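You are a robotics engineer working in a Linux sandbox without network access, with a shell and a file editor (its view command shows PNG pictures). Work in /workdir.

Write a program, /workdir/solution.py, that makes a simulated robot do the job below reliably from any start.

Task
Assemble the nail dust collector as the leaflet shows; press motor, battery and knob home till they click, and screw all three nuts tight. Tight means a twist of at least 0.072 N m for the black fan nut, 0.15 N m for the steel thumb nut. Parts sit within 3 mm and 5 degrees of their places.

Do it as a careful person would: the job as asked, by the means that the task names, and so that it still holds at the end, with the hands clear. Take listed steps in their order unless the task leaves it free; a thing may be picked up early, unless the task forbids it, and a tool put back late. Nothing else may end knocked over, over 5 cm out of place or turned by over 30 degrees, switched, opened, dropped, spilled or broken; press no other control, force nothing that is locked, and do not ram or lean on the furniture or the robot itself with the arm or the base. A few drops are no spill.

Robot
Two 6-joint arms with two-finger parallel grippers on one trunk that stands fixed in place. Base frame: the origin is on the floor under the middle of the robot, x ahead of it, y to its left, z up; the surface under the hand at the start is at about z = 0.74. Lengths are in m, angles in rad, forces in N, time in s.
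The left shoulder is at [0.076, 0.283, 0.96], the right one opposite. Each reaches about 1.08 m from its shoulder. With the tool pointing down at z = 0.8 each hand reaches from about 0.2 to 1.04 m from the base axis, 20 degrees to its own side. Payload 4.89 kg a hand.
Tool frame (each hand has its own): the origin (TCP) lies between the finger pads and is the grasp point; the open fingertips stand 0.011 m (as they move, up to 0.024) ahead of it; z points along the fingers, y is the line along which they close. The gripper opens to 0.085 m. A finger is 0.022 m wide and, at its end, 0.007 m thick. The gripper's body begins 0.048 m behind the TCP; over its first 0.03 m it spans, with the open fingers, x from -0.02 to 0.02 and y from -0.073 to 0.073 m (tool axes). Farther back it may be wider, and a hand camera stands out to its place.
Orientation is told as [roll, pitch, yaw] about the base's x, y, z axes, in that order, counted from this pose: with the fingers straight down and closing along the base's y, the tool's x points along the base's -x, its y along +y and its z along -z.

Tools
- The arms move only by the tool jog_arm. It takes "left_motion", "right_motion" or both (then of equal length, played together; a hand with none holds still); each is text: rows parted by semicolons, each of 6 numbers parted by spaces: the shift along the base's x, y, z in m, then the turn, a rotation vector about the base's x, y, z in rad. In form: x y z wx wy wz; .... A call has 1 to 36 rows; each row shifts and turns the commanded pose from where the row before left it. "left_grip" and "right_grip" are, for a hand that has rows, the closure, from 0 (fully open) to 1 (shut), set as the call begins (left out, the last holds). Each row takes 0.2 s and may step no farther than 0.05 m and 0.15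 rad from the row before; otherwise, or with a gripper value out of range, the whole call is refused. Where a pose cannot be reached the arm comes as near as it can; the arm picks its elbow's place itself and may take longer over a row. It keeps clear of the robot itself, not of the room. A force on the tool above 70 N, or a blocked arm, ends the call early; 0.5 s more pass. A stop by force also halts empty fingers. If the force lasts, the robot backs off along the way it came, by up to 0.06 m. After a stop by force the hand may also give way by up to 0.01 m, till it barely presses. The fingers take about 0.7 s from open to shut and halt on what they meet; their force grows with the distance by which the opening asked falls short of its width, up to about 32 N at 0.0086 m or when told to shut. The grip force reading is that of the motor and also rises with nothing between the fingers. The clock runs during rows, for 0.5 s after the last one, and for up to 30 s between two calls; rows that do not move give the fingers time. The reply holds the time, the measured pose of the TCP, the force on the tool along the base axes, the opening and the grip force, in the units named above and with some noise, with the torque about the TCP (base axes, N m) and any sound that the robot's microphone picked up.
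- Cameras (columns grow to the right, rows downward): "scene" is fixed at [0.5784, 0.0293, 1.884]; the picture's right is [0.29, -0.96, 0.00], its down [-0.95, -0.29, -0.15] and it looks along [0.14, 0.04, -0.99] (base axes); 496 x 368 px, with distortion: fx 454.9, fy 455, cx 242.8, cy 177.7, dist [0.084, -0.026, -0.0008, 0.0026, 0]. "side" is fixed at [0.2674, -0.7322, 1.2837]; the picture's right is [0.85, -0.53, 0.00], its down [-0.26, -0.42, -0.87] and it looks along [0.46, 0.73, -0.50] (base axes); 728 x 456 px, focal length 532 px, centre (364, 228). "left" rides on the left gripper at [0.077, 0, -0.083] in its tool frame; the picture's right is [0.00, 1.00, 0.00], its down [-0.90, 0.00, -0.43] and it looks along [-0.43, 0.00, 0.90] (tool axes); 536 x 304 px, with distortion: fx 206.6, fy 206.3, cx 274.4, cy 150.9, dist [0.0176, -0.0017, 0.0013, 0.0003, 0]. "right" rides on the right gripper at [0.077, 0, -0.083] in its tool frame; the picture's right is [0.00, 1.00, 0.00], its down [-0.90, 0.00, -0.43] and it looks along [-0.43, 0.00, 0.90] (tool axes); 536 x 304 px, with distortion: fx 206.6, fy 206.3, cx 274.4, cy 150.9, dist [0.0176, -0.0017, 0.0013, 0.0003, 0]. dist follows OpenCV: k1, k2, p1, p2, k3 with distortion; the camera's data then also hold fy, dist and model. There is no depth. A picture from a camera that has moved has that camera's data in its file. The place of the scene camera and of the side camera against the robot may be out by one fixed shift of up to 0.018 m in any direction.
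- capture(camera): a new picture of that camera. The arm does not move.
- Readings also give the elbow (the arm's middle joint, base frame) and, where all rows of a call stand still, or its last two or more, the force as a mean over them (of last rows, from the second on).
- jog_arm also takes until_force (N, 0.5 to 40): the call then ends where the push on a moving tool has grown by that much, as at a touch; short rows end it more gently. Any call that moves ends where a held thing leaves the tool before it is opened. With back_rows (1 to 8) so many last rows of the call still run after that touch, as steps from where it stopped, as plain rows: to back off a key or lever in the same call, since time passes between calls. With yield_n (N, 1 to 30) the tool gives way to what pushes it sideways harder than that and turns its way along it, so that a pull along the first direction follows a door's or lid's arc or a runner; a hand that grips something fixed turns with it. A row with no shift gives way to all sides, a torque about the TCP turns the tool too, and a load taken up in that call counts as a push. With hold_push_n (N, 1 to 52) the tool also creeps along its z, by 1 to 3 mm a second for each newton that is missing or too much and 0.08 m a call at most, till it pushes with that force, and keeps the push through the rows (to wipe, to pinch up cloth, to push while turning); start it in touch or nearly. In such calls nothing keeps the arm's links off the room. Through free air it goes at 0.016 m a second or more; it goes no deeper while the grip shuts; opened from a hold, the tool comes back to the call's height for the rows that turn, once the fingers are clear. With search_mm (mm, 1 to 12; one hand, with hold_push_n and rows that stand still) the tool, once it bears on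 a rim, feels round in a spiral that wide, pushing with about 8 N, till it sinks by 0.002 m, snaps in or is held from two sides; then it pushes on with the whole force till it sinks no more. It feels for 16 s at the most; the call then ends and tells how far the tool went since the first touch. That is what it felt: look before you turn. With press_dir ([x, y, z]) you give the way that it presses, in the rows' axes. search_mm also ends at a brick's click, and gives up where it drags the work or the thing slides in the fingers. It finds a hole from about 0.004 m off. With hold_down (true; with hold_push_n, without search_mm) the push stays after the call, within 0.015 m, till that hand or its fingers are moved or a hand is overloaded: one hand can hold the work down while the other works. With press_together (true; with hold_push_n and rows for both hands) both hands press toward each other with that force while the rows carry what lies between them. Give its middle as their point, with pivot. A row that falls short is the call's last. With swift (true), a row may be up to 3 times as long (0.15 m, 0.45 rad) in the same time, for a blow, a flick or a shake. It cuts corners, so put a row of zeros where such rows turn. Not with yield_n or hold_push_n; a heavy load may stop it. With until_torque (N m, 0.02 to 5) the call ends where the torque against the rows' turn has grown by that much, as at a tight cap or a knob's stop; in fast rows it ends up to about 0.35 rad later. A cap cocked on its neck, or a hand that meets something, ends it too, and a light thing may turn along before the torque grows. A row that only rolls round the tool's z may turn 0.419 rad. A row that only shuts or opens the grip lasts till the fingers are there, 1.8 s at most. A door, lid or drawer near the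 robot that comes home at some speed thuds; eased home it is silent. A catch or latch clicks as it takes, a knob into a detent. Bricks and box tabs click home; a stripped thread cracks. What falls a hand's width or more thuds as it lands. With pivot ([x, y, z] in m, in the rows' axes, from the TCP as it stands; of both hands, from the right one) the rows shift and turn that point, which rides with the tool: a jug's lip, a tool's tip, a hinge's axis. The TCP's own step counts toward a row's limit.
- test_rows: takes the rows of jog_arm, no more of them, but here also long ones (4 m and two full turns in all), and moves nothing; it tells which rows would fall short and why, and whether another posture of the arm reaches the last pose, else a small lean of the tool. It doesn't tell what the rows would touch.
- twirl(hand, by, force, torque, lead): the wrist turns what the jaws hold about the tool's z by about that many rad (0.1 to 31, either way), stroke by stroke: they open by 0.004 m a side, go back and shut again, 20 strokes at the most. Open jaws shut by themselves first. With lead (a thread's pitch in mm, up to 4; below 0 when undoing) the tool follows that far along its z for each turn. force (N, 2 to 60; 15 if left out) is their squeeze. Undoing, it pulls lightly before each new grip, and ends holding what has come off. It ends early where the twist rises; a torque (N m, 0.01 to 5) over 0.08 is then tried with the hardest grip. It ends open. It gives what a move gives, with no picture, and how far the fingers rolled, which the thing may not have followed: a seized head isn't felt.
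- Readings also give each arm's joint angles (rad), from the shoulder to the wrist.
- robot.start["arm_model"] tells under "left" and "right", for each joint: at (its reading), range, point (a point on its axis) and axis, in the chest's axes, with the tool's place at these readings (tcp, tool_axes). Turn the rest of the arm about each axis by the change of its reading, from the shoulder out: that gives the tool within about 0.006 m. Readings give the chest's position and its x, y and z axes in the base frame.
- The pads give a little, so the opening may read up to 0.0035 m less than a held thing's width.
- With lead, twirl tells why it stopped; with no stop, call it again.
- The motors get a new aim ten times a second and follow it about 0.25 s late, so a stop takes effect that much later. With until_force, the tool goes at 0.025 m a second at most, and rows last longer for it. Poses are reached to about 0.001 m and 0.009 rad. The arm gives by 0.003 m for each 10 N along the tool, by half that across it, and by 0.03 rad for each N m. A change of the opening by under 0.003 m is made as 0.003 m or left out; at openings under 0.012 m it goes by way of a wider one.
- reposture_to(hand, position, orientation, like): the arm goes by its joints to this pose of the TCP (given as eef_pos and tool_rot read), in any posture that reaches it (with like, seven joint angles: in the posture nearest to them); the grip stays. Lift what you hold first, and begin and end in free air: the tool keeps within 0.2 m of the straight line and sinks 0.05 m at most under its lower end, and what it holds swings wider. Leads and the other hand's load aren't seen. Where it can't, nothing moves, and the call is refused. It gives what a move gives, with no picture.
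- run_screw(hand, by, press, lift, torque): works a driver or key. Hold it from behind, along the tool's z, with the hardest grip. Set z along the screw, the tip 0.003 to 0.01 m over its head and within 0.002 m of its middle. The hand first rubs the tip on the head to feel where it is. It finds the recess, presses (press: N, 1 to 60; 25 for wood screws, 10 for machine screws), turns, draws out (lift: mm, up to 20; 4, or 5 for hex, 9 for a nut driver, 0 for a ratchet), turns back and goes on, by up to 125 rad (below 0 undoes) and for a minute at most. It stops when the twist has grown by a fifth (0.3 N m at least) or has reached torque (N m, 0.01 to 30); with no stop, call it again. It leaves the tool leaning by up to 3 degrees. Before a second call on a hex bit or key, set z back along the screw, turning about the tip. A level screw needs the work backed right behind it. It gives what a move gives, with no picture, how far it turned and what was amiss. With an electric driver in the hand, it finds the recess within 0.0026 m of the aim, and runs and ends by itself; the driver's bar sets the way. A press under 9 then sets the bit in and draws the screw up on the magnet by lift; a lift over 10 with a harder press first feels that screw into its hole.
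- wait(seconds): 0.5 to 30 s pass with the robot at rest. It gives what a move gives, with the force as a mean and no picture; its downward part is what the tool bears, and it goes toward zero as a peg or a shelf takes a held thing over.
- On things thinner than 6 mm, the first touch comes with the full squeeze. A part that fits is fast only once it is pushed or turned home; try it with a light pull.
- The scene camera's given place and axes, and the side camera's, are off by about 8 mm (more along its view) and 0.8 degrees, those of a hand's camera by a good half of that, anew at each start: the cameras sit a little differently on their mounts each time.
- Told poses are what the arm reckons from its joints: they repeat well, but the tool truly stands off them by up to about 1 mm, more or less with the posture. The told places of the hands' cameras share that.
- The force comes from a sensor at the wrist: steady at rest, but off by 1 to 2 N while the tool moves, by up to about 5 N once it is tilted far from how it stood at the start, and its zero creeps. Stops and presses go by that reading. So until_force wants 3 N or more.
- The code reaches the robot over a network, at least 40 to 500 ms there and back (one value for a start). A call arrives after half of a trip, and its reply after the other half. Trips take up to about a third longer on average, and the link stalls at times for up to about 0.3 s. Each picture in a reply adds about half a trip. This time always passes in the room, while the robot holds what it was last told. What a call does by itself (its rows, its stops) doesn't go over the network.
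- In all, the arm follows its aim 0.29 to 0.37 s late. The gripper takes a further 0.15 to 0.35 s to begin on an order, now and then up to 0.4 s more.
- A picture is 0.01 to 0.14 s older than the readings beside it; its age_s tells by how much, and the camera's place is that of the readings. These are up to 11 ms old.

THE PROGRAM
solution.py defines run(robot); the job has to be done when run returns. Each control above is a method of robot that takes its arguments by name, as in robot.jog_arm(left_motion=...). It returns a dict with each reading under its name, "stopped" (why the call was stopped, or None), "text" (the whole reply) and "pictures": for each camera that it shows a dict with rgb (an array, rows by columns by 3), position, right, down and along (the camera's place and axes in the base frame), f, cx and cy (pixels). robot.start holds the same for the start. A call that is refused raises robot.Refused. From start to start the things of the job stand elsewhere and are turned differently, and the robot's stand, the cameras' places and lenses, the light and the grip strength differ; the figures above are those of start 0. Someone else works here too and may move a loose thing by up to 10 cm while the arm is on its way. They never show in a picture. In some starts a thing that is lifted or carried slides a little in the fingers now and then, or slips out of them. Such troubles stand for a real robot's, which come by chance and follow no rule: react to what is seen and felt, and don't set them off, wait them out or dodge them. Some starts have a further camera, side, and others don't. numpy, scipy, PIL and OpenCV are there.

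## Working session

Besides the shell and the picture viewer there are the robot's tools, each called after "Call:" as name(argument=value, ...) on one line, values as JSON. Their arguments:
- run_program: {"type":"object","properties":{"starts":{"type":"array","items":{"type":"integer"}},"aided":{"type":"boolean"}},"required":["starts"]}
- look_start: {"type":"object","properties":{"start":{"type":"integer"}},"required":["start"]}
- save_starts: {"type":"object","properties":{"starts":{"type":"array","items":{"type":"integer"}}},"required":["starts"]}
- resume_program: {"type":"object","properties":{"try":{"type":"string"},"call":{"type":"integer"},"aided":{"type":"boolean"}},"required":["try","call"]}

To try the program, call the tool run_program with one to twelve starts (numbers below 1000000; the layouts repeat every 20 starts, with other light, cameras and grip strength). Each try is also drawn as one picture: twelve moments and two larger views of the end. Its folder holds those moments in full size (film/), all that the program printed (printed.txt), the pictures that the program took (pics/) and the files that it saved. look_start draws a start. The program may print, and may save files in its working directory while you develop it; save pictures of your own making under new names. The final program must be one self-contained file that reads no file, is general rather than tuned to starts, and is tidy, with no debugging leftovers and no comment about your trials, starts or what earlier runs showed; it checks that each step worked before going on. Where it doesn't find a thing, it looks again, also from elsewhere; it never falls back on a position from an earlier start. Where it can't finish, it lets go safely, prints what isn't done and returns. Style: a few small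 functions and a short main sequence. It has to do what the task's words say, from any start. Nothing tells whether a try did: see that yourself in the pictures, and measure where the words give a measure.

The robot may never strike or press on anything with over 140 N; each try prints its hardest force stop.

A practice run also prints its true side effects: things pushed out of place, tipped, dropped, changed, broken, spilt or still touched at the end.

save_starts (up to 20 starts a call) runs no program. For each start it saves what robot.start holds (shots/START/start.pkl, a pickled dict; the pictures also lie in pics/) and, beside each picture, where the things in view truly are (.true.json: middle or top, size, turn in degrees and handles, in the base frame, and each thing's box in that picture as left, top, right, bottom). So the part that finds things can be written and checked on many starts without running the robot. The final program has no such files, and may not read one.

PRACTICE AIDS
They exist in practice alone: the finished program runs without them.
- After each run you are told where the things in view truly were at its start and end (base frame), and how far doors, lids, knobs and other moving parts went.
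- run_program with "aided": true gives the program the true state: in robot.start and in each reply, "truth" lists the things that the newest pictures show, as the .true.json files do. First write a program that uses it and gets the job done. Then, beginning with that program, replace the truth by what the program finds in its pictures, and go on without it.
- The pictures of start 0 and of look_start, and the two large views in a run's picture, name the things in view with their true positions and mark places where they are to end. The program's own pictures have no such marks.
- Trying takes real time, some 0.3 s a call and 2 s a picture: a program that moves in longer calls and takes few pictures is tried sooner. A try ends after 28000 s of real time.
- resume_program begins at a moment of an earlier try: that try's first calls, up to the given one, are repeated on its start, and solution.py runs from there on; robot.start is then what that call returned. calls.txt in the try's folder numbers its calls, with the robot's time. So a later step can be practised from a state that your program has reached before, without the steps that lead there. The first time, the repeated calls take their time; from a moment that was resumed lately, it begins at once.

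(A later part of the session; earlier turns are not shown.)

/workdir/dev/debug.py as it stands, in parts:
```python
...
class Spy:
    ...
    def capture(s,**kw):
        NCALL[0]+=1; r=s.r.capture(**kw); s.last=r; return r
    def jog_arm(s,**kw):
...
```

```bash
cd /workdir && cat src/50_job.py
```

```text
# ---------------------------------------------------------------- taking and setting down

LEAST_PITCH, MOST_PITCH = -0.55, 0.85


@dataclass
class Grasp:
    price: float
    tool: Pose
    width: float
    square: bool = False    # the part is then held as for fitting
    opening: float = OPEN


def righting(lean):
    """The wrist's pitch that stands a load upright, or as nearly as may be."""
    return np.clip(-lean, LEAST_PITCH, MOST_PITCH)


def square_grasps(step, pose):
    period, width, up = step.kind.period, step.width * MM, pose.R[:, 2]
    if pose.tilt < (0.55 if period else 0.1):
        for angle, higher in product(np.arange(0, 6.2, period or math.pi / 12), (0, 3, 6.5)):
            y = pose.R @ turn(Z * (step.across + angle)) @ X
            tcp = pose(Z * ((step.tips + higher) * MM + tip_reach(width)))
            yield Grasp(3 * higher, Pose(tcp, np.c_[np.cross(up, y), y, -up]), width, square=True)


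def slanted_grasps(kind, pose):
    """Grasps for a part that lies askew or in a cramped place, and has to be set down again first."""
    handle, up = kind.shape.solids[kind.handle], pose.R[:, 2]
    centre = pose((handle.min(0) + handle.max(0)) / 2)
    by_its_sides = [(pose.R @ turn(Z * angle) @ X, 25) for angle in np.arange(0, 6.2, kind.period / 2 or math.pi / 12)]
    anyhow = [(y, 300) for y in unit(at(disc(1, sides=24), 0))]
    for y, base in by_its_sides + anyhow:
        yaw, width = math.atan2(-y[0], y[1]), np.ptp(pose(handle) @ y)
        for pitch in np.linspace(LEAST_PITCH, MOST_PITCH, 8) if abs(y[2]) < 0.3 and width < 0.07 else ():
            R, lean = facing(yaw, pitch), wrap(math.atan2(up @ turn(Z * yaw) @ X, up[2]) - pitch)
            price = base + 40 * abs(y[2]) + 5 * (pitch ** 2 + righting(lean) ** 2)
            price += 120 * max(0, abs(lean + righting(lean)) - 0.25)
            for depth, aside in product((6, 3, 0), (0, -4, 4, -8, 8, -12, 12)):
                tcp = centre + R @ [aside * MM, 0, depth * MM - tip_reach(width)]
                yield Grasp(price + 3 * (6 - depth) + 0.2 * aside ** 2 + 150 * (abs(aside) > 8), Pose(tcp, R), width)


def leaning(bench, hand, grasp):
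    """The grasp itself and, near the wall or the end of the arm's reach, the same with the wrist leaning back."""
    yield grasp
    tool, tips = grasp.tool, grasp.tool(Z * (tip_reach(grasp.width) - 3 * MM))
    for axis, cramped in ((X, hand.leftmost(tool) > bench.wall - 0.015), (-Y, hand.stretch(tool) > REACH)):
        for lean in (0.1, 0.2, 0.35, 0.55) if cramped else ():
            leant = Pose(tips + turn(axis * lean) @ (tool.p - tips), turn(axis * lean) @ tool.R)
            yield Grasp(grasp.price + 20 + 30 * lean + 250 * abs(leant.R[2, 1] - tool.R[2, 1]), leant, grasp.width)


def strain(bench, hand, tool):
    """A price for how near the pose is to the arm's limits and to the wall."""
    yaw = heading(tool.R)
    return (abs(yaw) + 200 * (hand.stretch(tool) > REACH) + 30 * max(0, 10 - (bench.wall - hand.leftmost(tool)) / MM)
            + 1000 * (abs(yaw) > SWING + 0.2 or abs(yaw - hand.bearing(tool)) > 2.9))


def tightness(room, wanted):
    """A price for having less room than is wanted; an overlap rules the pose out."""
    return 100 * max(0, wanted - room) / MM + 1000 * (room < -MM)


def crowding(hand, tool, opening, obstacles):
    """A price for how near the hand comes to the obstacles on its way to the pose."""
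    points = np.vstack([tool(hand_points(opening)), hand.joints(tool) - Z * 0.07])
    points = np.vstack([points - tool.R[:, 2] * back for back in (0, 0.02, 0.045)])
    rooms = [obstacle.clearance(points) for obstacle in obstacles]
    return sum(0.15 * (10 - room / MM) ** 2 + tightness(room, 1.2 * MM) for room in rooms)


def priced(bench, hand, thing, grasp, limit):
    """The grasp with a wide and with a narrow opening, at its whole price, if that may be under the limit."""
    tool, shut = grasp.tool, grasp.tool(hand_points(round(grasp.width, 3)))
    price = grasp.price + strain(bench, hand, tool) + tightness(shut[:, 2].min() - TABLE, 1.2 * MM)
    price += sum(40 for failed in bench.fumbles
                 if math.dist(failed.p, tool.p) < 5 * MM and np.linalg.norm(turn_of(failed.R.T @ tool.R)) < 0.5)
    obstacles = [other for other in bench.fixtures + bench.loose
                 if other is not thing and other.distance(tool.p[None]) < 0.25]
    for gap, extra in ((16 * MM, 0), (8 * MM, 4)) if price < limit else ():
        opening = round(min(grasp.width + gap, OPEN), 3)
        extra += tightness(thing.clearance(tool(hand_points(opening))), 0.5 * MM)
        yield replace(grasp, price=price + extra + crowding(hand, tool, opening, obstacles), opening=opening)


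def best_grasp(bench, hand, step, thing):
    best, grasps = Grasp(1000, None, 0), [*square_grasps(step, thing.pose), *slanted_grasps(step.kind, thing.pose)]
    for grasp in sorted(grasps, key=lambda g: g.price):
        for way in leaning(bench, hand, grasp) if grasp.price < best.price else ():
            best = min([best, *priced(bench, hand, thing, way, best.price)], key=lambda g: g.price)
    if not best.tool:
        raise bench.fumbled(thing, hand.aim, "lies where the fingers can't get at it")
    return best


def take(bench, hand, step, thing):
    """Grips the part, after a last look from just above it; tells whether it is held as for fitting."""
    shape, grasp = thing.kind.shape, best_grasp(bench, hand, step, thing)
    tool, level = grasp.tool, abs(thing.pose.R[2, 2]) > 0.999999
    bench.travel(hand, tool.moved(-tool.R[:, 2] * 0.045), grasp.opening)
    view = hand.look()
    pose = fit([*thing.views, view], shape, thing.pose, RESTING if level else FREELY, (3, 2, 2))
    if edge_match([view], shape, pose) < 0.2:
        raise bench.fumbled(thing, tool, "is not where it was")
    shift = (pose(shape.middle) - thing.middle) * [1, 1, not level]
    tool = tool.moved(shift)
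    hand.go(tool.moved(-tool.R[:, 2] * 0.035))
    if hand.feel(tool, force=6, step=4 * MM):
        raise bench.fumbled(thing, tool, "can't be reached: the fingers met something")
    hand.go(tool)
    hand.set_opening(0)
    if not (grasp.width - 4 * MM if grasp.square else 0.6 * grasp.width) < hand.opening < grasp.width + 4 * MM:
        hand.set_opening(grasp.opening)
        raise bench.fumbled(thing, tool, "was missed")
    middle, R = tool.R.T @ (thing.middle + shift - hand.pose.p) * [1, 0, 1], tool.R.T @ thing.pose.R
    R = turn(np.cross(R[:, 2], unit(R[:, 2] * [1, 0, 1]))) @ R
    hand.load, bench.fumbles = Thing(thing.kind, Pose(middle - R @ shape.middle, R)), []
    bench.forget(thing)
    return grasp.square


def set_down(bench, hand):
    """Stands the load on a free spot, as upright as the wrist can make it."""
    load, opening = hand.load, round(min(hand.opening + 16 * MM, OPEN), 3)
    spot, up = bench.free_spot(load.kind.shape.radius), DOWN @ load.pose.R[:, 2]
    pitch = righting(math.atan2(up[0], up[2]))
    tools = [Pose(np.r_[(spot - R @ load.middle)[:2], TABLE - (hand.body() @ R[2]).min()], R)
             for R in (facing(yaw, pitch) for yaw in np.linspace(-1.5, 1.5, 7))]
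    tool = min(tools, key=lambda tool: strain(bench, hand, tool)
               + crowding(hand, tool, opening, bench.fixtures + bench.loose))
    bench.travel(hand, tool.moved(Z * 0.015))
    hand.feel(tool.moved(-Z * 3 * MM), force=4)
    hand.go(hand.aim.moved(Z * 0.5 * MM))
    hand.let_go(16 * MM)
    bench.loose.append(Thing(load.kind, tool @ load.pose))
    hand.go(hand.aim.moved(-tool.R[:, 2] * 0.04), step=0.01)


def tool_over(seat, step):
    return Pose(seat(Z * ((step.tips + step.meets + 10) * MM + tip_reach(step.width * MM))), DOWN)


def fetch(bench, step):
    """Gets the part squarely into a hand that reaches its seat; returns that hand."""
    for _ in range(9):
        thing, goal = bench.whereabouts(step.kind), tool_over(bench.seat(step), step)
        there = Pose(thing.middle, DOWN)
        hand = bench.use(min(bench.hands, key=lambda hand: hand.stretch(there) + 0.2 * (hand.stretch(goal) > REACH)
                             + 10 * max(0, hand.stretch(there) - REACH + 0.04)))
        if not any(view.eye is hand for view in bench.housing.views):
            bench.see_housing(hand)
        thing = bench.inspect(hand, thing)
        if thing:
            reaches = hand.stretch(goal) <= max(REACH, min(other.stretch(goal) for other in bench.hands))
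            if take(bench, hand, step, thing) and reaches:
                return hand
            set_down(bench, hand)
    raise RuntimeError(f"the {step.name} was not found or could not be stood upright")


def draw_near(bench):
    """Where a seat is beyond both arms, slides the housing a little toward the robot by its rim."""
    beyond = max(min(hand.stretch(tool_over(bench.seat(step), step)) for hand in bench.hands) for step in STEPS) - REACH
    if beyond < -5 * MM:
        return
    rim = min((bench.housing.pose(np.array([-10, y, 80]) * MM) for y in (-69.5, 69.5)), key=lambda point: point[0])
    tool = Pose(rim, facing(wrap(bench.housing.pose.yaw, math.pi)))
    room = min(bench.housing.distance(thing.corners + X * 0.045).min() for thing in bench.loose) + 0.04
    shift = -X * np.clip(min(beyond + 0.015, room), 0, 0.04)
    hand = bench.hand
    bench.travel(hand, tool.moved(Z * 0.025), 45 * MM)
    if not hand.feel(tool):
        hand.set_opening(0)
        hand.go(hand.aim.moved(shift), step=3 * MM)
        hand.let_go(16 * MM)
        bench.housing.pose = bench.housing.pose.moved(shift)
    bench.see_housing(hand)


# ---------------------------------------------------------------- fitting

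PROBES = at(np.vstack([[-0.5, 0], disc(1.5, -0.5, sides=6)]), 0)


def check_load(hand, view):
    """Allows for a load that has slid down the fingers; one that has turned or shifted won't do."""
    shape, was = hand.load.kind.shape, view.tool @ hand.load.pose
    along_fingers = [0.15 * MM, 0.15 * MM, 5 * MM, 0.003, 0.003, 0.003]
    slid = max((fit([view], shape, was.moved(-Z * drop * MM), along_fingers, (4, 3, 2, 2)) for drop in (0, 4, 8, 12)),
               key=lambda pose: edge_match([view], shape, pose) - 5 * abs(pose.p[2] - was.p[2]))
    match, free = (edge_match([view], shape, pose) for pose in (slid, fit([view], shape, slid, FREELY)))
    if match < max(0.15, 0.45 * free):
        raise Trouble(f"the {hand.load.kind.name} has shifted in the fingers")
    if was.p[2] - slid.p[2] > 1.5 * MM:
        hand.load.pose = hand.load.pose.moved(Z * (was.p[2] - slid.p[2]))


def last_look(bench, hand, earlier_views):
    """Checks the load from just over its seat and, unless the load hides it, the housing's place."""
    view = hand.look()
    check_load(hand, view)
    view.blank(view.tool(hand.load.corners))
    if hand.load.kind.shape.radius < 0.06 and not (
            bench.refit_housing([view, *earlier_views], 0.25) or bench.refit_housing([view], 0.33)):
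        raise Trouble("the housing is not where it was")


def seated_tool(bench, hand, step):
    """The tool's pose when the load is in its seat."""
    seat, held = bench.seat(step), hand.load.pose
    yaw, period = SWING if step.twist else 0.0, step.kind.period
    if period:
        yaw += wrap(seat.yaw - Pose(None, DOWN @ held.R).yaw - yaw, period)
    return Pose(seat.p - facing(yaw) @ held.p, facing(yaw))


def height(hand, tool):
    return (hand.pose.p[2] - tool.p[2]) / MM


def misfit(hand, why):
    """The trouble with a load that won't go on; a two-faced one is then taken to be upside down."""
    if hand.load.kind.two_faced:
        hand.load = hand.load.flipped()
    return Trouble(f"the {hand.load.kind.name} {why}")


def lower(hand, step, tool):
    """Lowers the load from just over its seat until it touches; returns the height at which it did."""
    for _ in range(2):
        hand.go(tool.moved(Z * (step.meets + 5) * MM), step=5 * MM)
    hand.feel(tool.moved(-Z * 3 * MM))
    return height(hand, tool)


def probe_in(hand, step, tool):
    """Tries a nut at one place after another; it is lifted in between, so as not to drag the work."""
    for aside in PROBES @ tool.R.T:
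        if lower(hand, step, tool.moved(aside)) > step.rests + 2:
            hand.push(5)
        if height(hand, tool) < step.rests + 2.4:
            return
        hand.go(hand.aim.moved(Z * 6 * MM))


def search_in(hand, step, tool):
    if step.rests + 2 < lower(hand, step, tool) < step.meets - 2.5:
        hand.push(12 if step.click else 7)
    if height(hand, tool) > step.rests + 2:
        hand.push(12 if step.click else 5, search_mm=4)


def bring_in(bench, hand, step):
    """Lowers the load into its guide, feeling round for it if need be; returns the seated tool pose."""
    for attempt in range(3):
        bench.travel(hand, seated_tool(bench, hand, step).moved(Z * (step.meets + 18) * MM))
        last_look(bench, hand, () if attempt else bench.housing.views)
        tool = seated_tool(bench, hand, step)
        if step.click:
            hand.sounds.clear()
        (probe_in if step.twist and attempt < 2 else search_in)(hand, step, tool)
        if step.twist and height(hand, tool) < 1.8:
            raise misfit(hand, "slides over the thread")
        if height(hand, tool) < step.rests + 2.4:
            return tool
        hand.go(hand.aim.moved(Z * (step.meets + 18 - height(hand, tool)) * MM), step=4 * MM)
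    raise misfit(hand, "does not find its way in")


def press_home(hand):
    """Presses down what the fingers hold until a catch takes and stays shut; tells whether it did."""
    for force in (30, 45, 45):
        hand.press(force)
        if hand.sounds[-1:] == ["snap"]:
            load = hand.let_go()
            if hand.sounds[-1] == "snap":
                return True
            hand.set_opening(0)
            hand.load = load
    return False


def press_motor_again(hand):
    """From the fan nut, reaches down to the impeller's hub and presses the motor home through it."""
    hand.set_opening(34 * MM)
    hand.feel(hand.aim.moved(-Z * 15 * MM))
    hand.set_opening(0)
    if not press_home(hand):
        hand.let_go()
        print("The motor's catch may be open.")


def tighten(hand, step, zero):
    """Turns the nut on in small steps until the twist is well over its due; tells whether it got there."""
    felt = [0, 0, 0]
    while len(felt) < 24 and sorted(felt)[-3] < 1.5 * step.twist and (len(felt) < 12 or max(felt) > 0.06):
        hand.roll(0.7 * step.twist)
        felt.append(hand.twist - zero)
    return sorted(felt)[-3] > 1.1 * step.twist


def screw(hand, step, tool):
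    """Runs the nut down stroke by stroke, bearing on it and following its sideways pull, and tightens it."""
    axis, foot = hand.pose(hand.load.pose.p), tool(hand.load.pose.p)[2]
    grip = Pose(np.r_[axis[:2], foot + (step.tips + 2.5) * MM + tip_reach(step.width * MM)], tool.R)
    for _ in range(18):
        seated = hand.roll(heading(hand.aim.R) + SWING, until_torque=0.08, hold_push_n=10, yield_n=2)
        grip = grip.moved((hand.pose.p - grip.p) * [0.5, 0.5, 0])
        hand.let_go()
        hand.go(Pose(grip.p, facing(heading(hand.aim.R))))
        hand.roll(heading(hand.aim.R) - SWING)
        hand.go(grip)
        zero = hand.rest_twist() if seated else 0
        hand.set_opening(0)
        if abs(hand.opening - step.width * MM) > 3 * MM:
            hand.set_opening((step.width + 8) * MM)
            raise Trouble(f"the {step.name} is off its thread", Thing(step.kind, upright(*axis)))
        if seated and tighten(hand, step, zero):
            hand.let_go()
            return
    if hand.feel(grip.moved(Z * 0.012), force=4):
        print(f"The {step.name} is on its thread but may not be tight.")
        hand.let_go()
        return
    hand.load = Thing(step.kind, grip.inverse() @ upright(*axis))
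    raise misfit(hand, "does not take the thread")


def check_place(bench, hand, step):
    """Looks at a part that lies loosely in its place, and takes it again if it is off."""
    shape = step.kind.shape
    views, seat = bench.see_housing(hand, step.seated(shape.solids)), bench.seat(step)
    starts = [seat.turned(Z * yaw) for yaw in (np.arange(0, step.kind.period, 0.15) if step.kind.period < 1 else [0])]
    pose = max((fit(views, shape, start, FREELY) for start in starts), key=lambda pose: edge_match(views, shape, pose))
    off = seat.inverse() @ pose
    if edge_match(views, shape, pose) < 0.25:
        raise Trouble(f"the {step.name} is not in its place")
    if np.linalg.norm(off.p[:2]) > 2.4 * MM or off.p[2] > 4 * MM or off.tilt > 0.07:
        take(bench, hand, step, Thing(step.kind, pose, views=views))
        raise Trouble(f"the {step.name} sat askew")


def back_off(bench, trouble):
    """Gets the hand out of what it was doing, and stands its load on the table."""
    hand, bench.housing.views = bench.hand, ()
    bench.loose += filter(None, [trouble.dropped])
    hand.jog([STILL] * 3)
    if hand.load:
        set_down(bench, hand)
    elif hand.aim.p[2] < OVER_ALL:
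        hand.go(hand.aim.moved(-hand.aim.R[:, 2] * 0.02), step=5 * MM)


def put_in(bench, hand, step):
    tool = seated_tool(bench, hand, step)
    on_its_thread = step.twist and math.dist(hand.pose.p, tool.p) < 7 * MM
    if not on_its_thread:
        tool = bring_in(bench, hand, step)
    if step.twist:
        screw(hand, step, tool)
    elif not step.click:
        hand.let_go()
        return check_place(bench, hand, step)
    elif not press_home(hand):
        raise misfit(hand, "does not click")
    if step.name == "fan_nut" and hand.sounds[-1:] == ["pop"]:
        press_motor_again(hand)
    bench.see_housing(hand)


def install(bench, step):
    last = None
    for _ in range(12):
        try:
            if last:
                print(f"Beginning the step again: {last}.")
                back_off(bench, last)
            put_in(bench, fetch(bench, step), step)
            return bench.record(step)
        except Trouble as trouble:
            last = trouble
    raise last


def finish(bench):
    """Lets go of anything still held and takes the hands away."""
    for hand in sorted(bench.hands, key=lambda hand: hand is not bench.hand) * 2:
        try:
            if hand.load:
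                set_down(bench, hand)
            bench.park(hand)
        except Trouble as trouble:
            print(f"While clearing the {hand.side} hand: {trouble}.")


def run(robot):
    bench = Bench(robot)
    try:
        bench.get_to_know()
        draw_near(bench)
        for step in STEPS:
            install(bench, step)
    except Exception as trouble:
        print(f"Stopped: {trouble}. Not fitted:", ", ".join(step.name for step in STEPS[len(bench.done):]))
    finish(bench)
```

View /workdir/runs/034_start141/film.png

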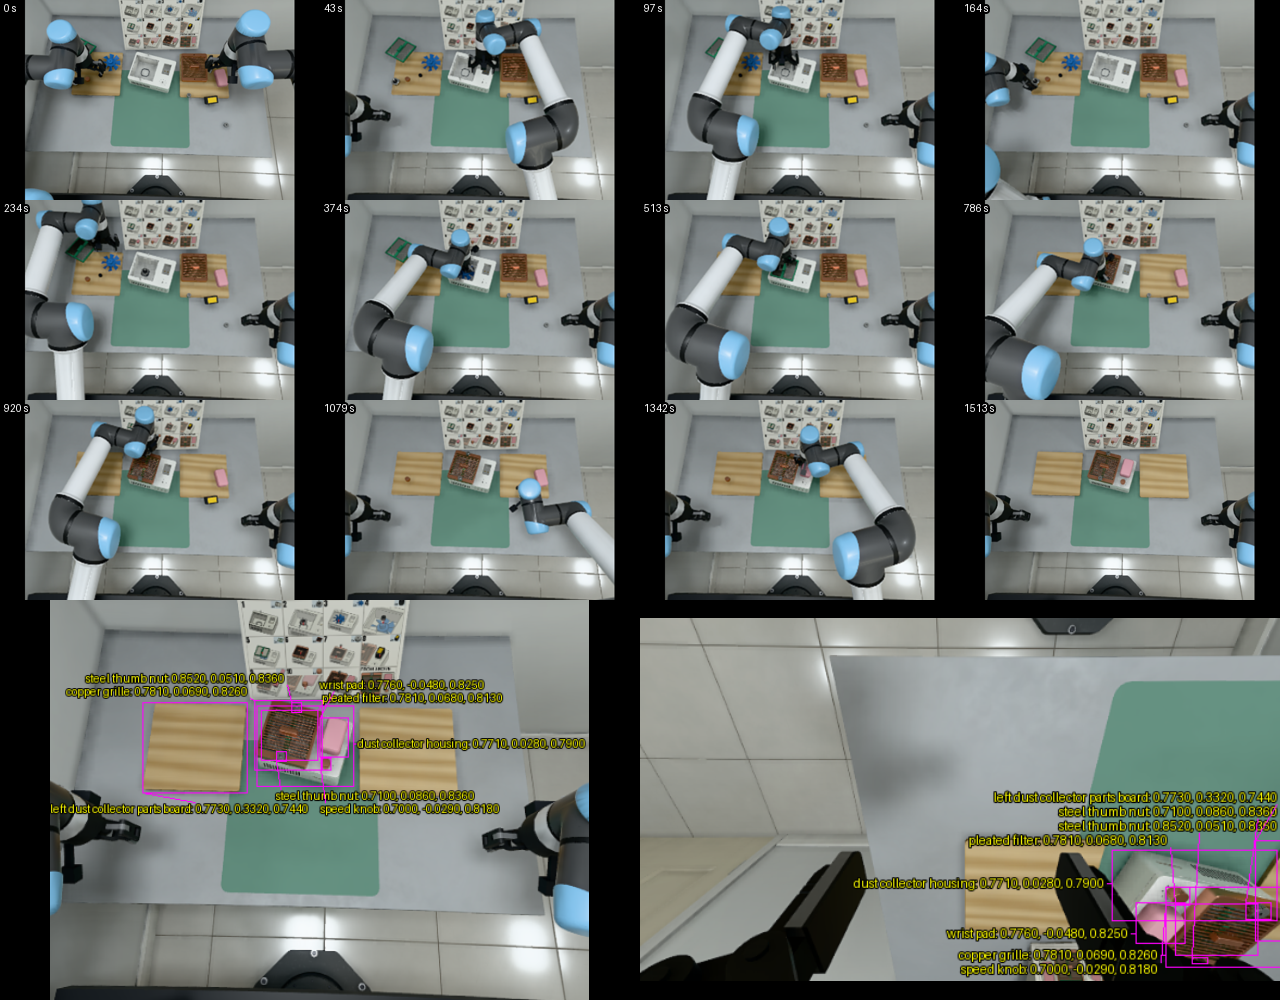

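```bash
cd /workdir && sed -n '/^class Hand/,$p' src/30_hand.py | grep -n -i -B2 -A14 -E "sound|def press|def let_go" | head -150; grep -n -A14 "^STEPS" src/*.py; awk '$2>1080 && $2<1330' runs/034_start141/calls.txt | tr '\n' ';' | sed 's/ s jog_arm/j/g; s/ s capture/C/g' | head -c 4000
```

```text
2-    """One arm with its gripper and camera; its load is a thing in the tool's frame."""
3-
4:    def __init__(self, robot, side, sounds):
5:        self.robot, self.side, self.sounds = robot, side, sounds
6-        self.sign = 1 if side == "left" else -1
7-        self.shoulder = np.add(robot.start["chest position"], robot.start["arm_model"][side]["point"][0])
8-        self.mount, self.white, self.casts = upright(0, 0, 0), None, []
9-        self.load, self.snags = None, 0
10-        self.read(robot.start)
11-        self.aim = self.pose
12-
13-    def call(self, control, **arguments):
14-        try:
15-            reply = control(**arguments)
16-        except self.robot.Refused as refusal:
17-            raise Trouble(refusal)
18:        self.sounds.extend(sound for sound in ("snap", "pop") if sound in str(reply.get("heard")))
19-        return reply
20-
21-    def read(self, reply):
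22-        rot = Rotation.from_euler("xyz", reply[self.side + "_tool_rot"]).as_matrix()
23-        self.pose = Pose(np.array(reply[self.side + "_eef_pos"], float), rot @ DOWN)
24-        self.opening = reply[self.side + "_grip_width"]
25-        self.force = np.array(reply[self.side + "_wrist_force"], float)
26-        self.twist = reply[self.side + "_wrist_torque"][2]
27-
28-    def jog(self, rows, opening=None, **options):
29-        """Plays the rows; returns why they were stopped, or None."""
30-        if opening is not None:
31-            options[self.side + "_grip"] = float(np.clip(1 - opening / OPEN, 0, 1))
32-        options[self.side + "_motion"] = "; ".join(" ".join(f"{v:.5f}" for v in row) for row in rows)
--
79-        self.jog([STILL] * 10, hold_push_n=force, **search)
80-
81:    def press(self, force):
82-        """Pushes hard, and eases off again."""
83-        self.push(force)
84-        self.push(4)
85-
86-    def roll(self, angle, **options):
87-        """Turns about the tool's own axis, clockwise from above; returns why it was stopped, or None."""
88-        count = max(1, math.ceil(abs(angle) / 0.4))
89-        return self.jog([np.r_[0, 0, 0, self.aim.R[:, 2] * angle / count]] * count, **options)
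90-
91-    def rest_twist(self):
92-        """The twist that the sensor reads while the fingers hold nothing."""
93-        readings = []
94-        for _ in range(4):
95-            self.jog([STILL])
--
100-        self.jog([STILL] * 4, opening)
101-
102:    def let_go(self, gap=8 * MM):
103-        load, self.load = self.load, None
104-        self.set_opening(self.opening + gap)
105-        return load
106-
107-    def give_up_load(self, why):
108-        load = self.let_go(16 * MM)
109-        return Trouble(f"the {load.kind.name} {why}", Thing(load.kind, self.pose @ load.pose))
110-
111-    def body(self):
112-        """Points all over the hand and its load, in the tool's frame."""
113-        points, load = hand_points(round(self.opening, 2)), self.load
114-        return np.vstack([points, load.corners, load.pose(load.kind.shape.points)]) if load else points
115-
116-    def bearing(self, pose):
src/25_models.py:86:STEPS = [Step("motor", (*WELL, 7), 38, 8, 6, 1.5, click=True),
src/25_models.py-87-         Step("impeller", (*WELL, 16.5), 25.6, 14, 28),
src/25_models.py-88-         Step("fan_nut", (*WELL, 42.5), 19.8, 3, 9, 4.5, twist=0.072),
src/25_models.py-89-         Step("filter", (*WELL, 61.3), 14, 13, 9),
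src/25_models.py-90-         Step("grille", (*WELL, DECK), 14, 22, 30, across=math.pi / 2),
src/25_models.py-91-         Step("thumb_nut", (WELL[0], -STUD_Y, 90), 24, 2.5, 10, 4.5, twist=0.15),
src/25_models.py-92-         Step("thumb_nut", (WELL[0], STUD_Y, 90), 24, 2.5, 10, 4.5, twist=0.15),
src/25_models.py-93-         Step("battery", (*BAY, 40), 38, 33, 30, 10, click=True),
src/25_models.py-94-         Step("pad", (*BAY, DECK), 56, 10, 1),
src/25_models.py-95-         Step("knob", (*DIAL, DECK), 26, 5, 11, 2, click=True)]
624 1080.3j;625 1081.3j;626 1081.5C;627 1082.7j;628 1085.3j;629 1086.2j;630 1086.4C;631 1089.9j;632 1091.7j;633 1092.7j;634 1092.8C;635 1094.1j;636 1096.7j;637 1097.6j;638 1099.6j;639 1101.1j;640 1103.1j;641 1105.1j;642 1106.4j;643 1108.2j;644 1109.9j;645 1113.5j;646 1114.5j;647 1114.6C;648 1117.9j;649 1118.9j;650 1119.0C;651 1123.1j;652 1124.3j;653 1125.2j;654 1125.4C;655 1126.7j;656 1130.4j;657 1131.6j;658 1132.6j;659 1132.7C;660 1134.0j;661 1136.5j;662 1137.5j;663 1137.7C;664 1141.0j;665 1142.2j;666 1143.2j;667 1143.3C;668 1144.6j;669 1148.3j;670 1149.5j;671 1150.5j;672 1150.6C;673 1151.9j;674 1154.5j;675 1155.4j;676 1155.5C;677 1159.1j;678 1160.5j;679 1161.4j;680 1161.6C;681 1162.8j;682 1165.4j;683 1166.4j;684 1168.6j;685 1169.8j;686 1173.6j;687 1174.9j;688 1175.9j;689 1176.0C;690 1178.4j;691 1179.5j;692 1183.2j;693 1186.0j;694 1188.7j;695 1191.5j;696 1193.5j;697 1195.2j;698 1197.8j;699 1198.8j;700 1199.0C;701 1202.2j;702 1203.2j;703 1203.3C;704 1207.6j;705 1208.8j;706 1209.8j;707 1209.9C;708 1211.2j;709 1215.0j;710 1216.1j;711 1217.1j;712 1217.2C;713 1218.5j;714 1221.0j;715 1222.0j;716 1222.2C;717 1242.0j;718 1243.8j;719 1244.8j;720 1244.9C;721 1246.2j;722 1248.8j;723 1249.7j;724 1251.9j;725 1253.2j;726 1257.9j;727 1259.3j;728 1260.2j;729 1260.4C;730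 1262.7j;731 1263.8j;732 1265.8j;733 1283.1j;734 1285.1j;735 1286.7j;736 1287.9j;737 1289.2j;738 1290.2j;739 1290.4C;740 1292.4j;741 1293.5j;742 1295.6j;743 1312.9j;744 1314.7j;745 1316.3j;746 1317.5j;747 1318.8j;748 1319.8j;749 1319.9C;750 1321.9j;751 1323.0j;752 1325.0j;
```

```bash
cd /workdir && ls dev; cat dev/debug.py | head -70; ls runs/034_start141/pics | grep png | sed 's/.png//' | awk -F_ '$1>640' | tr '\n' ' '; ls runs | tail -30 | tr '\n' ' '
```

```text
ba.py
base.py
cases.py
debug.py
dims.py
dims2.py
dims3.py
drops.py
drops2.py
drops3.py
dsum.py
exp1.py
exp2.py
exp3.py
exp4.py
exp5.py
exp_common.py
fing.py
lib.py
montage.py
mount2.npy
mountL.npy
mountR.npy
off.py
searches.py
slips.py
strokes.py
summ.py
sweep.py
t.py
tile.py
touch.py
tri.py
truths.py


# ================= development logging only
import pickle, time, traceback, re
np.set_printoptions(suppress=True,precision=1,linewidth=170)
NOW=[0.]; NV=[0]; TRUTH={}; NCALL=[0]; LOGF=open('log.txt','w')
def log(*a): print('%d@%.0f'%(NCALL[0],NOW[0]),*a,file=LOGF,flush=True)
def fmt(p): return '%s y%.1f t%.1f'%(p.p*1e3,np.degrees(p.yaw),np.degrees(p.tilt))
def th(t): return 'None' if t is None else '%s %s s%.2f'%(t.kind.name,fmt(t.pose),t.score)
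CAP=[2300]; LOUD=[0]
class Cap(BaseException): pass
class Spy:
    def __init__(s,r): s.r=r
    def __getattr__(s,k): return getattr(s.r,k)
    def capture(s,**kw):
        NCALL[0]+=1; r=s.r.capture(**kw); s.last=r; return r
    def jog_arm(s,**kw):
        NCALL[0]+=1
        if NOW[0]>CAP[0]: raise Cap()
        try: r=s.r.jog_arm(**kw)
        except Exception as e: log('REFUSED',e,str(kw)[:300]); raise
        NOW[0]=r['time_s']; side='left' if 'left_motion' in kw else 'right'; o={k:v for k,v in kw.items() if 'motion' not in k and 'grip' not in k}
        if o or r['stopped'] or r.get('heard') or LOUD[0]:
            extra=[l for l in r['text'].split('\n') if 'went since' in l]
            log('   ',side[0],o,np.array(r[side+'_eef_pos'])*1e3,'yaw %.2f'%r[side+'_tool_rot'][2],'F',np.array(r[side+'_wrist_force']),'T',np.array(r[side+'_wrist_torque'])*100,'w %.1f ff %.0f'%(r[side+'_grip_width']*1e3,r[side+'_finger_force']),'HEARD '+str(r['heard']) if r.get('heard') else '',re.sub(r'stopped in row (\d+) \(.*?\): ',r'r\1 ',re.sub('the force on the tool changed.*','touch',re.sub('the torque grew.*','torque',r['stopped'] or '')))[:110],*extra)
        return r
_look=Hand.look
def look(self):
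    v=_look(self); v.n=NV[0]; NV[0]+=1
    pickle.dump(dict(rgb=v.rgb,told=(v.told.p,v.told.R),f=v.f,centre=v.centre,dist=v.dist,opening=self.opening,side=self.side,white=self.white,mount=(self.mount.p,self.mount.R),time=NOW[0],call=NCALL[0],truth=self.robot.last.get('truth'),load=self.load and (self.load.kind.name,self.load.pose.p,self.load.pose.R)),open('view%03d.pkl'%v.n,'wb'))
    return v
Hand.look=look
_tinit=Trouble.__init__
def tinit(s,*a): _tinit(s,*a); log('TROUBLE',a[0],*[th(x) for x in a[1:]])
Trouble.__init__=tinit
def spy(owner,name,before=None,after=None):
    f=owner[name] if isinstance(owner,dict) else getattr(owner,name)
    def g(*a,**k):
        if before: log(name,before(*a,**k))
        t0=time.process_time(); r=f(*a,**k)
        if after: log(name,'->',after(r,*a,**k),'v%d cpu%.0f'%(NV[0]-1,time.process_time()-t0))
        return r
    owner.__setitem__(name,g) if isinstance(owner,dict) else setattr(owner,name,g)
G=globals()
spy(Bench,'find_housing',after=lambda r,b,h:th(b.housing))
spy(Bench,'calibrate',after=lambda r,b,h:'True %s m%.2f mount %s %s'%(fmt(b.housing.pose),r,h.mount.p*1e3,turn_of(h.mount.R)*1e3))
spy(Bench,'refit_housing',after=lambda r,b,vs,l,c=():'%s %s %s'%(r,fmt(b.housing.pose),['%.2f'%edge_match([v],b.housing.kind.shape.behind([*c]),b.housing.pose) for v in vs]))
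spy(Bench,'take_stock',after=lambda r,b,vs:'\n      '.join(th(t) for t in [b.leaflet,*b.boards,*b.loose]))
spy(Bench,'inspect',after=lambda r,b,h,t:h.side+' '+th(r))
spy(Bench,'find_wall',after=lambda r,b,h:b.wall)
spy(Bench,'free_spot',after=lambda r,*a:r*1e3)
spy(G,'install',before=lambda b,s:'=========== '+s.name)
spy(G,'best_grasp',after=lambda r,b,h,s,t:'price %.0f sq %d wall %.0f str %.0f %s head %.2f tilt %.2f w%.0f o%.0f room %s'%(r.price,r.square,min(999,(b.wall-h.leftmost(r.tool))*1e3),h.stretch(r.tool)*1e3,r.tool.p*1e3,heading(r.tool.R),np.arccos(min(1,-r.tool.R[2,2])),r.width*1e3,r.opening*1e3,{x.kind.name:round(float(x.clearance(r.tool(hand_points(r.opening)))*1e3),1) for x in b.fixtures+b.loose if x is not t and x.clearance(r.tool(hand_points(r.opening)))<.01}))
spy(Bench,'search',after=lambda r,b,vs,t:th(r))
spy(G,'take',after=lambda r,b,h,s,t:'w %.1f held %s'%(h.opening*1e3,fmt(Pose(np.zeros(3),DOWN)@h.load.pose)))
def _cl(h,v):
    S=h.load.kind.shape; was=v.tool@h.load.pose; fr=fit([v],S,was,FREELY); sl=fit([v],S,was,[0.15*MM,0.15*MM,5*MM,.003,.003,.003],(4,3,2,2))
    return 'v%d was %.2f slid %.2f dz %.1f free %.2f d %s t%.1f'%(v.n,edge_match([v],S,was),edge_match([v],S,sl),(sl.p[2]-was.p[2])*1e3,edge_match([v],S,fr),(fr.p-was.p)*1e3,np.degrees(fr.tilt))
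spy(G,'check_load',before=_cl)
spy(G,'bring_in',after=lambda r,b,h,s:'goal %s off %s'%(r.p*1e3,(h.pose.p-r.p)*1e3))
spy(G,'set_down',before=lambda b,h:h.side)
spy(G,'draw_near',after=lambda r,b:fmt(b.housing.pose))
_roll=Hand.roll; FELT=[]
def roll(s,a,**k):
    r=_roll(s,a,**k)
    if 0<a<.2 and not k: FELT.append(round(s.twist*100))
    return r
Hand.roll=roll
def _ti(r,h,s,z):
    o='%s zero %.3f %s'%(r,z,FELT); print(s.name,sorted(FELT)[-3:],end='; '); FELT.clear(); return o
660_left 663_left 667_right 670_right 674_right 680_right 684_right 688_right 701_right 704_right 708_right 713_right 718_right 722_right 727_right 731_right 735_right 744_right 756_right 759_right 763_right 768_right 772_right 776_right 785_right 796_right 806_right 823_right 826_right 830_right 835_right 839_right 843_right 852_right 861_right 864_right 868_left 871_left 875_left 880_left 884_left 888_left 897_left 908_left 911_left 030_start116 030_start117 030_start118 030_start119 030_start120 030_start121 030_start122 030_start123 030_start124 032_start124 033_start104 033_start124 033_start125 033_start126 033_start127 033_start128 033_start129 033_start130 033_start131 033_start132 034_start133 034_start134 034_start135 034_start136 034_start137 034_start138 034_start139 034_start140 034_start141 034_start142 
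```

```bash
cd /workdir && grep -n -i -A4 "battery" src/25_models.py | head -40; grep -n "^TABLE\|^DECK\|DECK *=" src/*.py; cat > /tmp/probe.py <<'EOF'
def show(tag, r):
    print(tag, "t", r["time_s"], "heard", r.get("heard"), "pos", r["right_eef_pos"], "F", r["right_wrist_force"], "w", r["right_grip_width"])
    for t in r.get("truth") or []:
        if "battery" in str(t)[:60] or "housing" in str(t)[:60]:
            print("   ", str(t)[:330])

def run(robot):
    show("resumed", robot.start)
    still = "; ".join(["0 0 0 0 0 0"] * 10)
    show("ease", robot.jog_arm(right_motion=still, hold_push_n=4))
    show("look", robot.capture(camera="right"))
    show("open", robot.jog_arm(right_motion="; ".join(["0 0 0 0 0 0"] * 4), right_grip=0.46))
    show("up", robot.jog_arm(right_motion="0 0 0.03 0 0 0; 0 0 0.03 0 0 0"))
    show("look", robot.capture(camera="right"))
EOF
cp /tmp/probe.py solution.py
```

```text
42:    battery=Shape([prism(plate(37.8, 59.8), 1.8, 42.5)], [at(plate(26.9, 45), 44.5)], spacing=2),
43-    motor=Shape([prism(plate(37.6, 37.6, corner=8, steps=1), 0, 16), prism(disc(2.5, sides=12), 18, 43)],
44-                [at(disc(11.7), 18)]),
45-    knob=Shape([prism(disc(12.7), 0, 15)]),
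46-    fan_nut=Shape([prism(disc(9.7), 1.2, 13)], bore(3.1, 1.2, 13)),
--
58:    ("battery", ("battery", math.pi, (0, 0.35, math.pi / 2)), dict(two_faced=True)),
59-    ("motor", ("steel", math.pi / 2, (0, 0.3, math.pi / 2, 2.12)), dict(share=0.1)),
60-    ("knob", ("copper", 0, ANY_LEAN), dict(two_faced=True)),
61-    ("fan_nut", ("black", 0, ANY_LEAN), dict(two_faced=True, share=0.5)),
62-    ("thumb_nut", ("steel", 0, ANY_LEAN), dict(two_faced=True))]}
--
93:         Step("battery", (*BAY, 40), 38, 33, 30, 10, click=True),
94-         Step("pad", (*BAY, DECK), 56, 10, 1),
95-         Step("knob", (*DIAL, DECK), 26, 5, 11, 2, click=True)]
src/22_find.py:5:TABLE = 0.74
src/25_models.py:5:WELL, BAY, DIAL, STUD_Y, DECK = (-42, 0), (72.4, 23.6), (72.1, -54.9), 73, 70
src/25_models.py:7:DECK_MARKS = [at(plate(224, 164, corner=10), DECK), at(plate(40.2, 60.2, *BAY), DECK)] + [
```

Call:
resume_program(try="034_start141", call=694, aided=true)

```text
start 141: the program crashed; ended at 1192 s after 2 calls; force stops 0; side effects: dust battery is still touched; picture: runs/035_start141/film.png
truly, at the start (base frame, m): dust collector housing middle [0.771, 0.029, 0.79], turned -104.0 degrees; fan impeller middle [0.835, 0.264, 0.761], turned -90.0 degrees; pleated filter middle [0.912, 0.441, 0.759], turned 62.0 degrees; copper grille middle [0.813, -0.2, 0.764], turned -90.0 degrees; wrist pad middle [0.753, -0.342, 0.762], turned -79.0 degrees; fan motor middle [0.713, 0.443, 0.77], turned -23.0 degrees; black fan nut middle [0.756, 0.315, 0.755], turned -56.0 degrees; steel thumb nut middle [0.651, -0.169, 0.754], turned -78.0 degrees; steel thumb nut middle [0.498, -0.356, 0.747], turned 173.0 degrees; battery pack middle [0.625, -0.282, 0.767],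 turned 10.0 degrees; speed knob middle [0.731, 0.382, 0.756], turned -144.0 degrees; left dust collector parts board middle [0.773, 0.332, 0.744], turned -90.0 degrees; right dust collector parts board middle [0.773, -0.252, 0.744], turned -90.0 degrees
truly, at the end (base frame, m): dust collector housing middle [0.77, 0.029, 0.79], turned -104.0 degrees; fan impeller middle [0.78, 0.069, 0.769], turned -105.0 degrees; pleated filter middle [0.78, 0.069, 0.813], turned 76.0 degrees; copper grille middle [0.781, 0.07, 0.826], turned 76.0 degrees; wrist pad middle [0.753, -0.342, 0.762], turned -79.0 degrees; fan motor middle [0.78, 0.07, 0.77], turned -15.0 degrees; black fan nut middle [0.78, 0.07, 0.789], turned 48.0 degrees; steel thumb nut middle [0.851, 0.052, 0.836], turned 31.0 degrees; steel thumb nut middle [0.709, 0.087, 0.836], turned 61.0 degrees; battery pack middle [0.776, -0.047, 0.802], turned 75.0 degrees; speed knob middle [0.731, 0.382, 0.756], turned -144.0 degrees; right dust collector parts board middle [0.773, -0.252, 0.744], turned -90.0 degrees; dust collector leaflet middle [1.026, -0.014, 0.873], turned -88.0 degrees; left dust collector parts board middle [0.773, 0.332, 0.744], turned -90.0 degrees
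resumed t 1188.7 heard snap pos [0.7756, -0.0465, 0.8352] F [-6.9, -0.5, 27.3] w 0.0381
    {'name': 'dust collector housing', 'centre': [0.77, 0.029, 0.79], 'size': [0.224, 0.164, 0.1], 'yaw': -104.0, 'tilt': 0, 'foot_top_z': [0.74, 0.84]}
    {'name': 'battery pack', 'centre': [0.776, -0.047, 0.802], 'size': [0.038, 0.06, 0.044], 'yaw': 75.0, 'tilt': 0, 'foot_top_z': [0.78, 0.824]}
ease t 1191.5 heard None pos [0.7756, -0.0465, 0.8353] F [-0.4, 1.5, 1.2] w 0.0381
    {'name': 'dust collector housing', 'centre': [0.77, 0.029, 0.79], 'size': [0.224, 0.164, 0.1], 'yaw': -104.0, 'tilt': 0, 'foot_top_z': [0.74, 0.84]}
    {'name': 'battery pack', 'centre': [0.776, -0.047, 0.802], 'size': [0.038, 0.06, 0.044], 'yaw': 75.0, 'tilt': 0, 'foot_top_z': [0.78, 0.824]}
Traceback (most recent call last):
  File "solution.py", line 11, in run
    show("look", robot.capture(camera="right"))
    ~~~~^^^^^^^^^^^^^^^^^^^^^^^^^^^^^^^^^^^^^^^
  File "solution.py", line 2, in show
    print(tag, "t", r["time_s"], "heard", r.get("heard"), "pos", r["right_eef_pos"], "F", r["right_wrist_force"], "w", r["right_grip_width"])
                    ~^^^^^^^^^^
KeyError: 'time_s'
```

```bash
cd /workdir && cp /tmp/solution_034.py solution.py
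```

```text
(no output)
```

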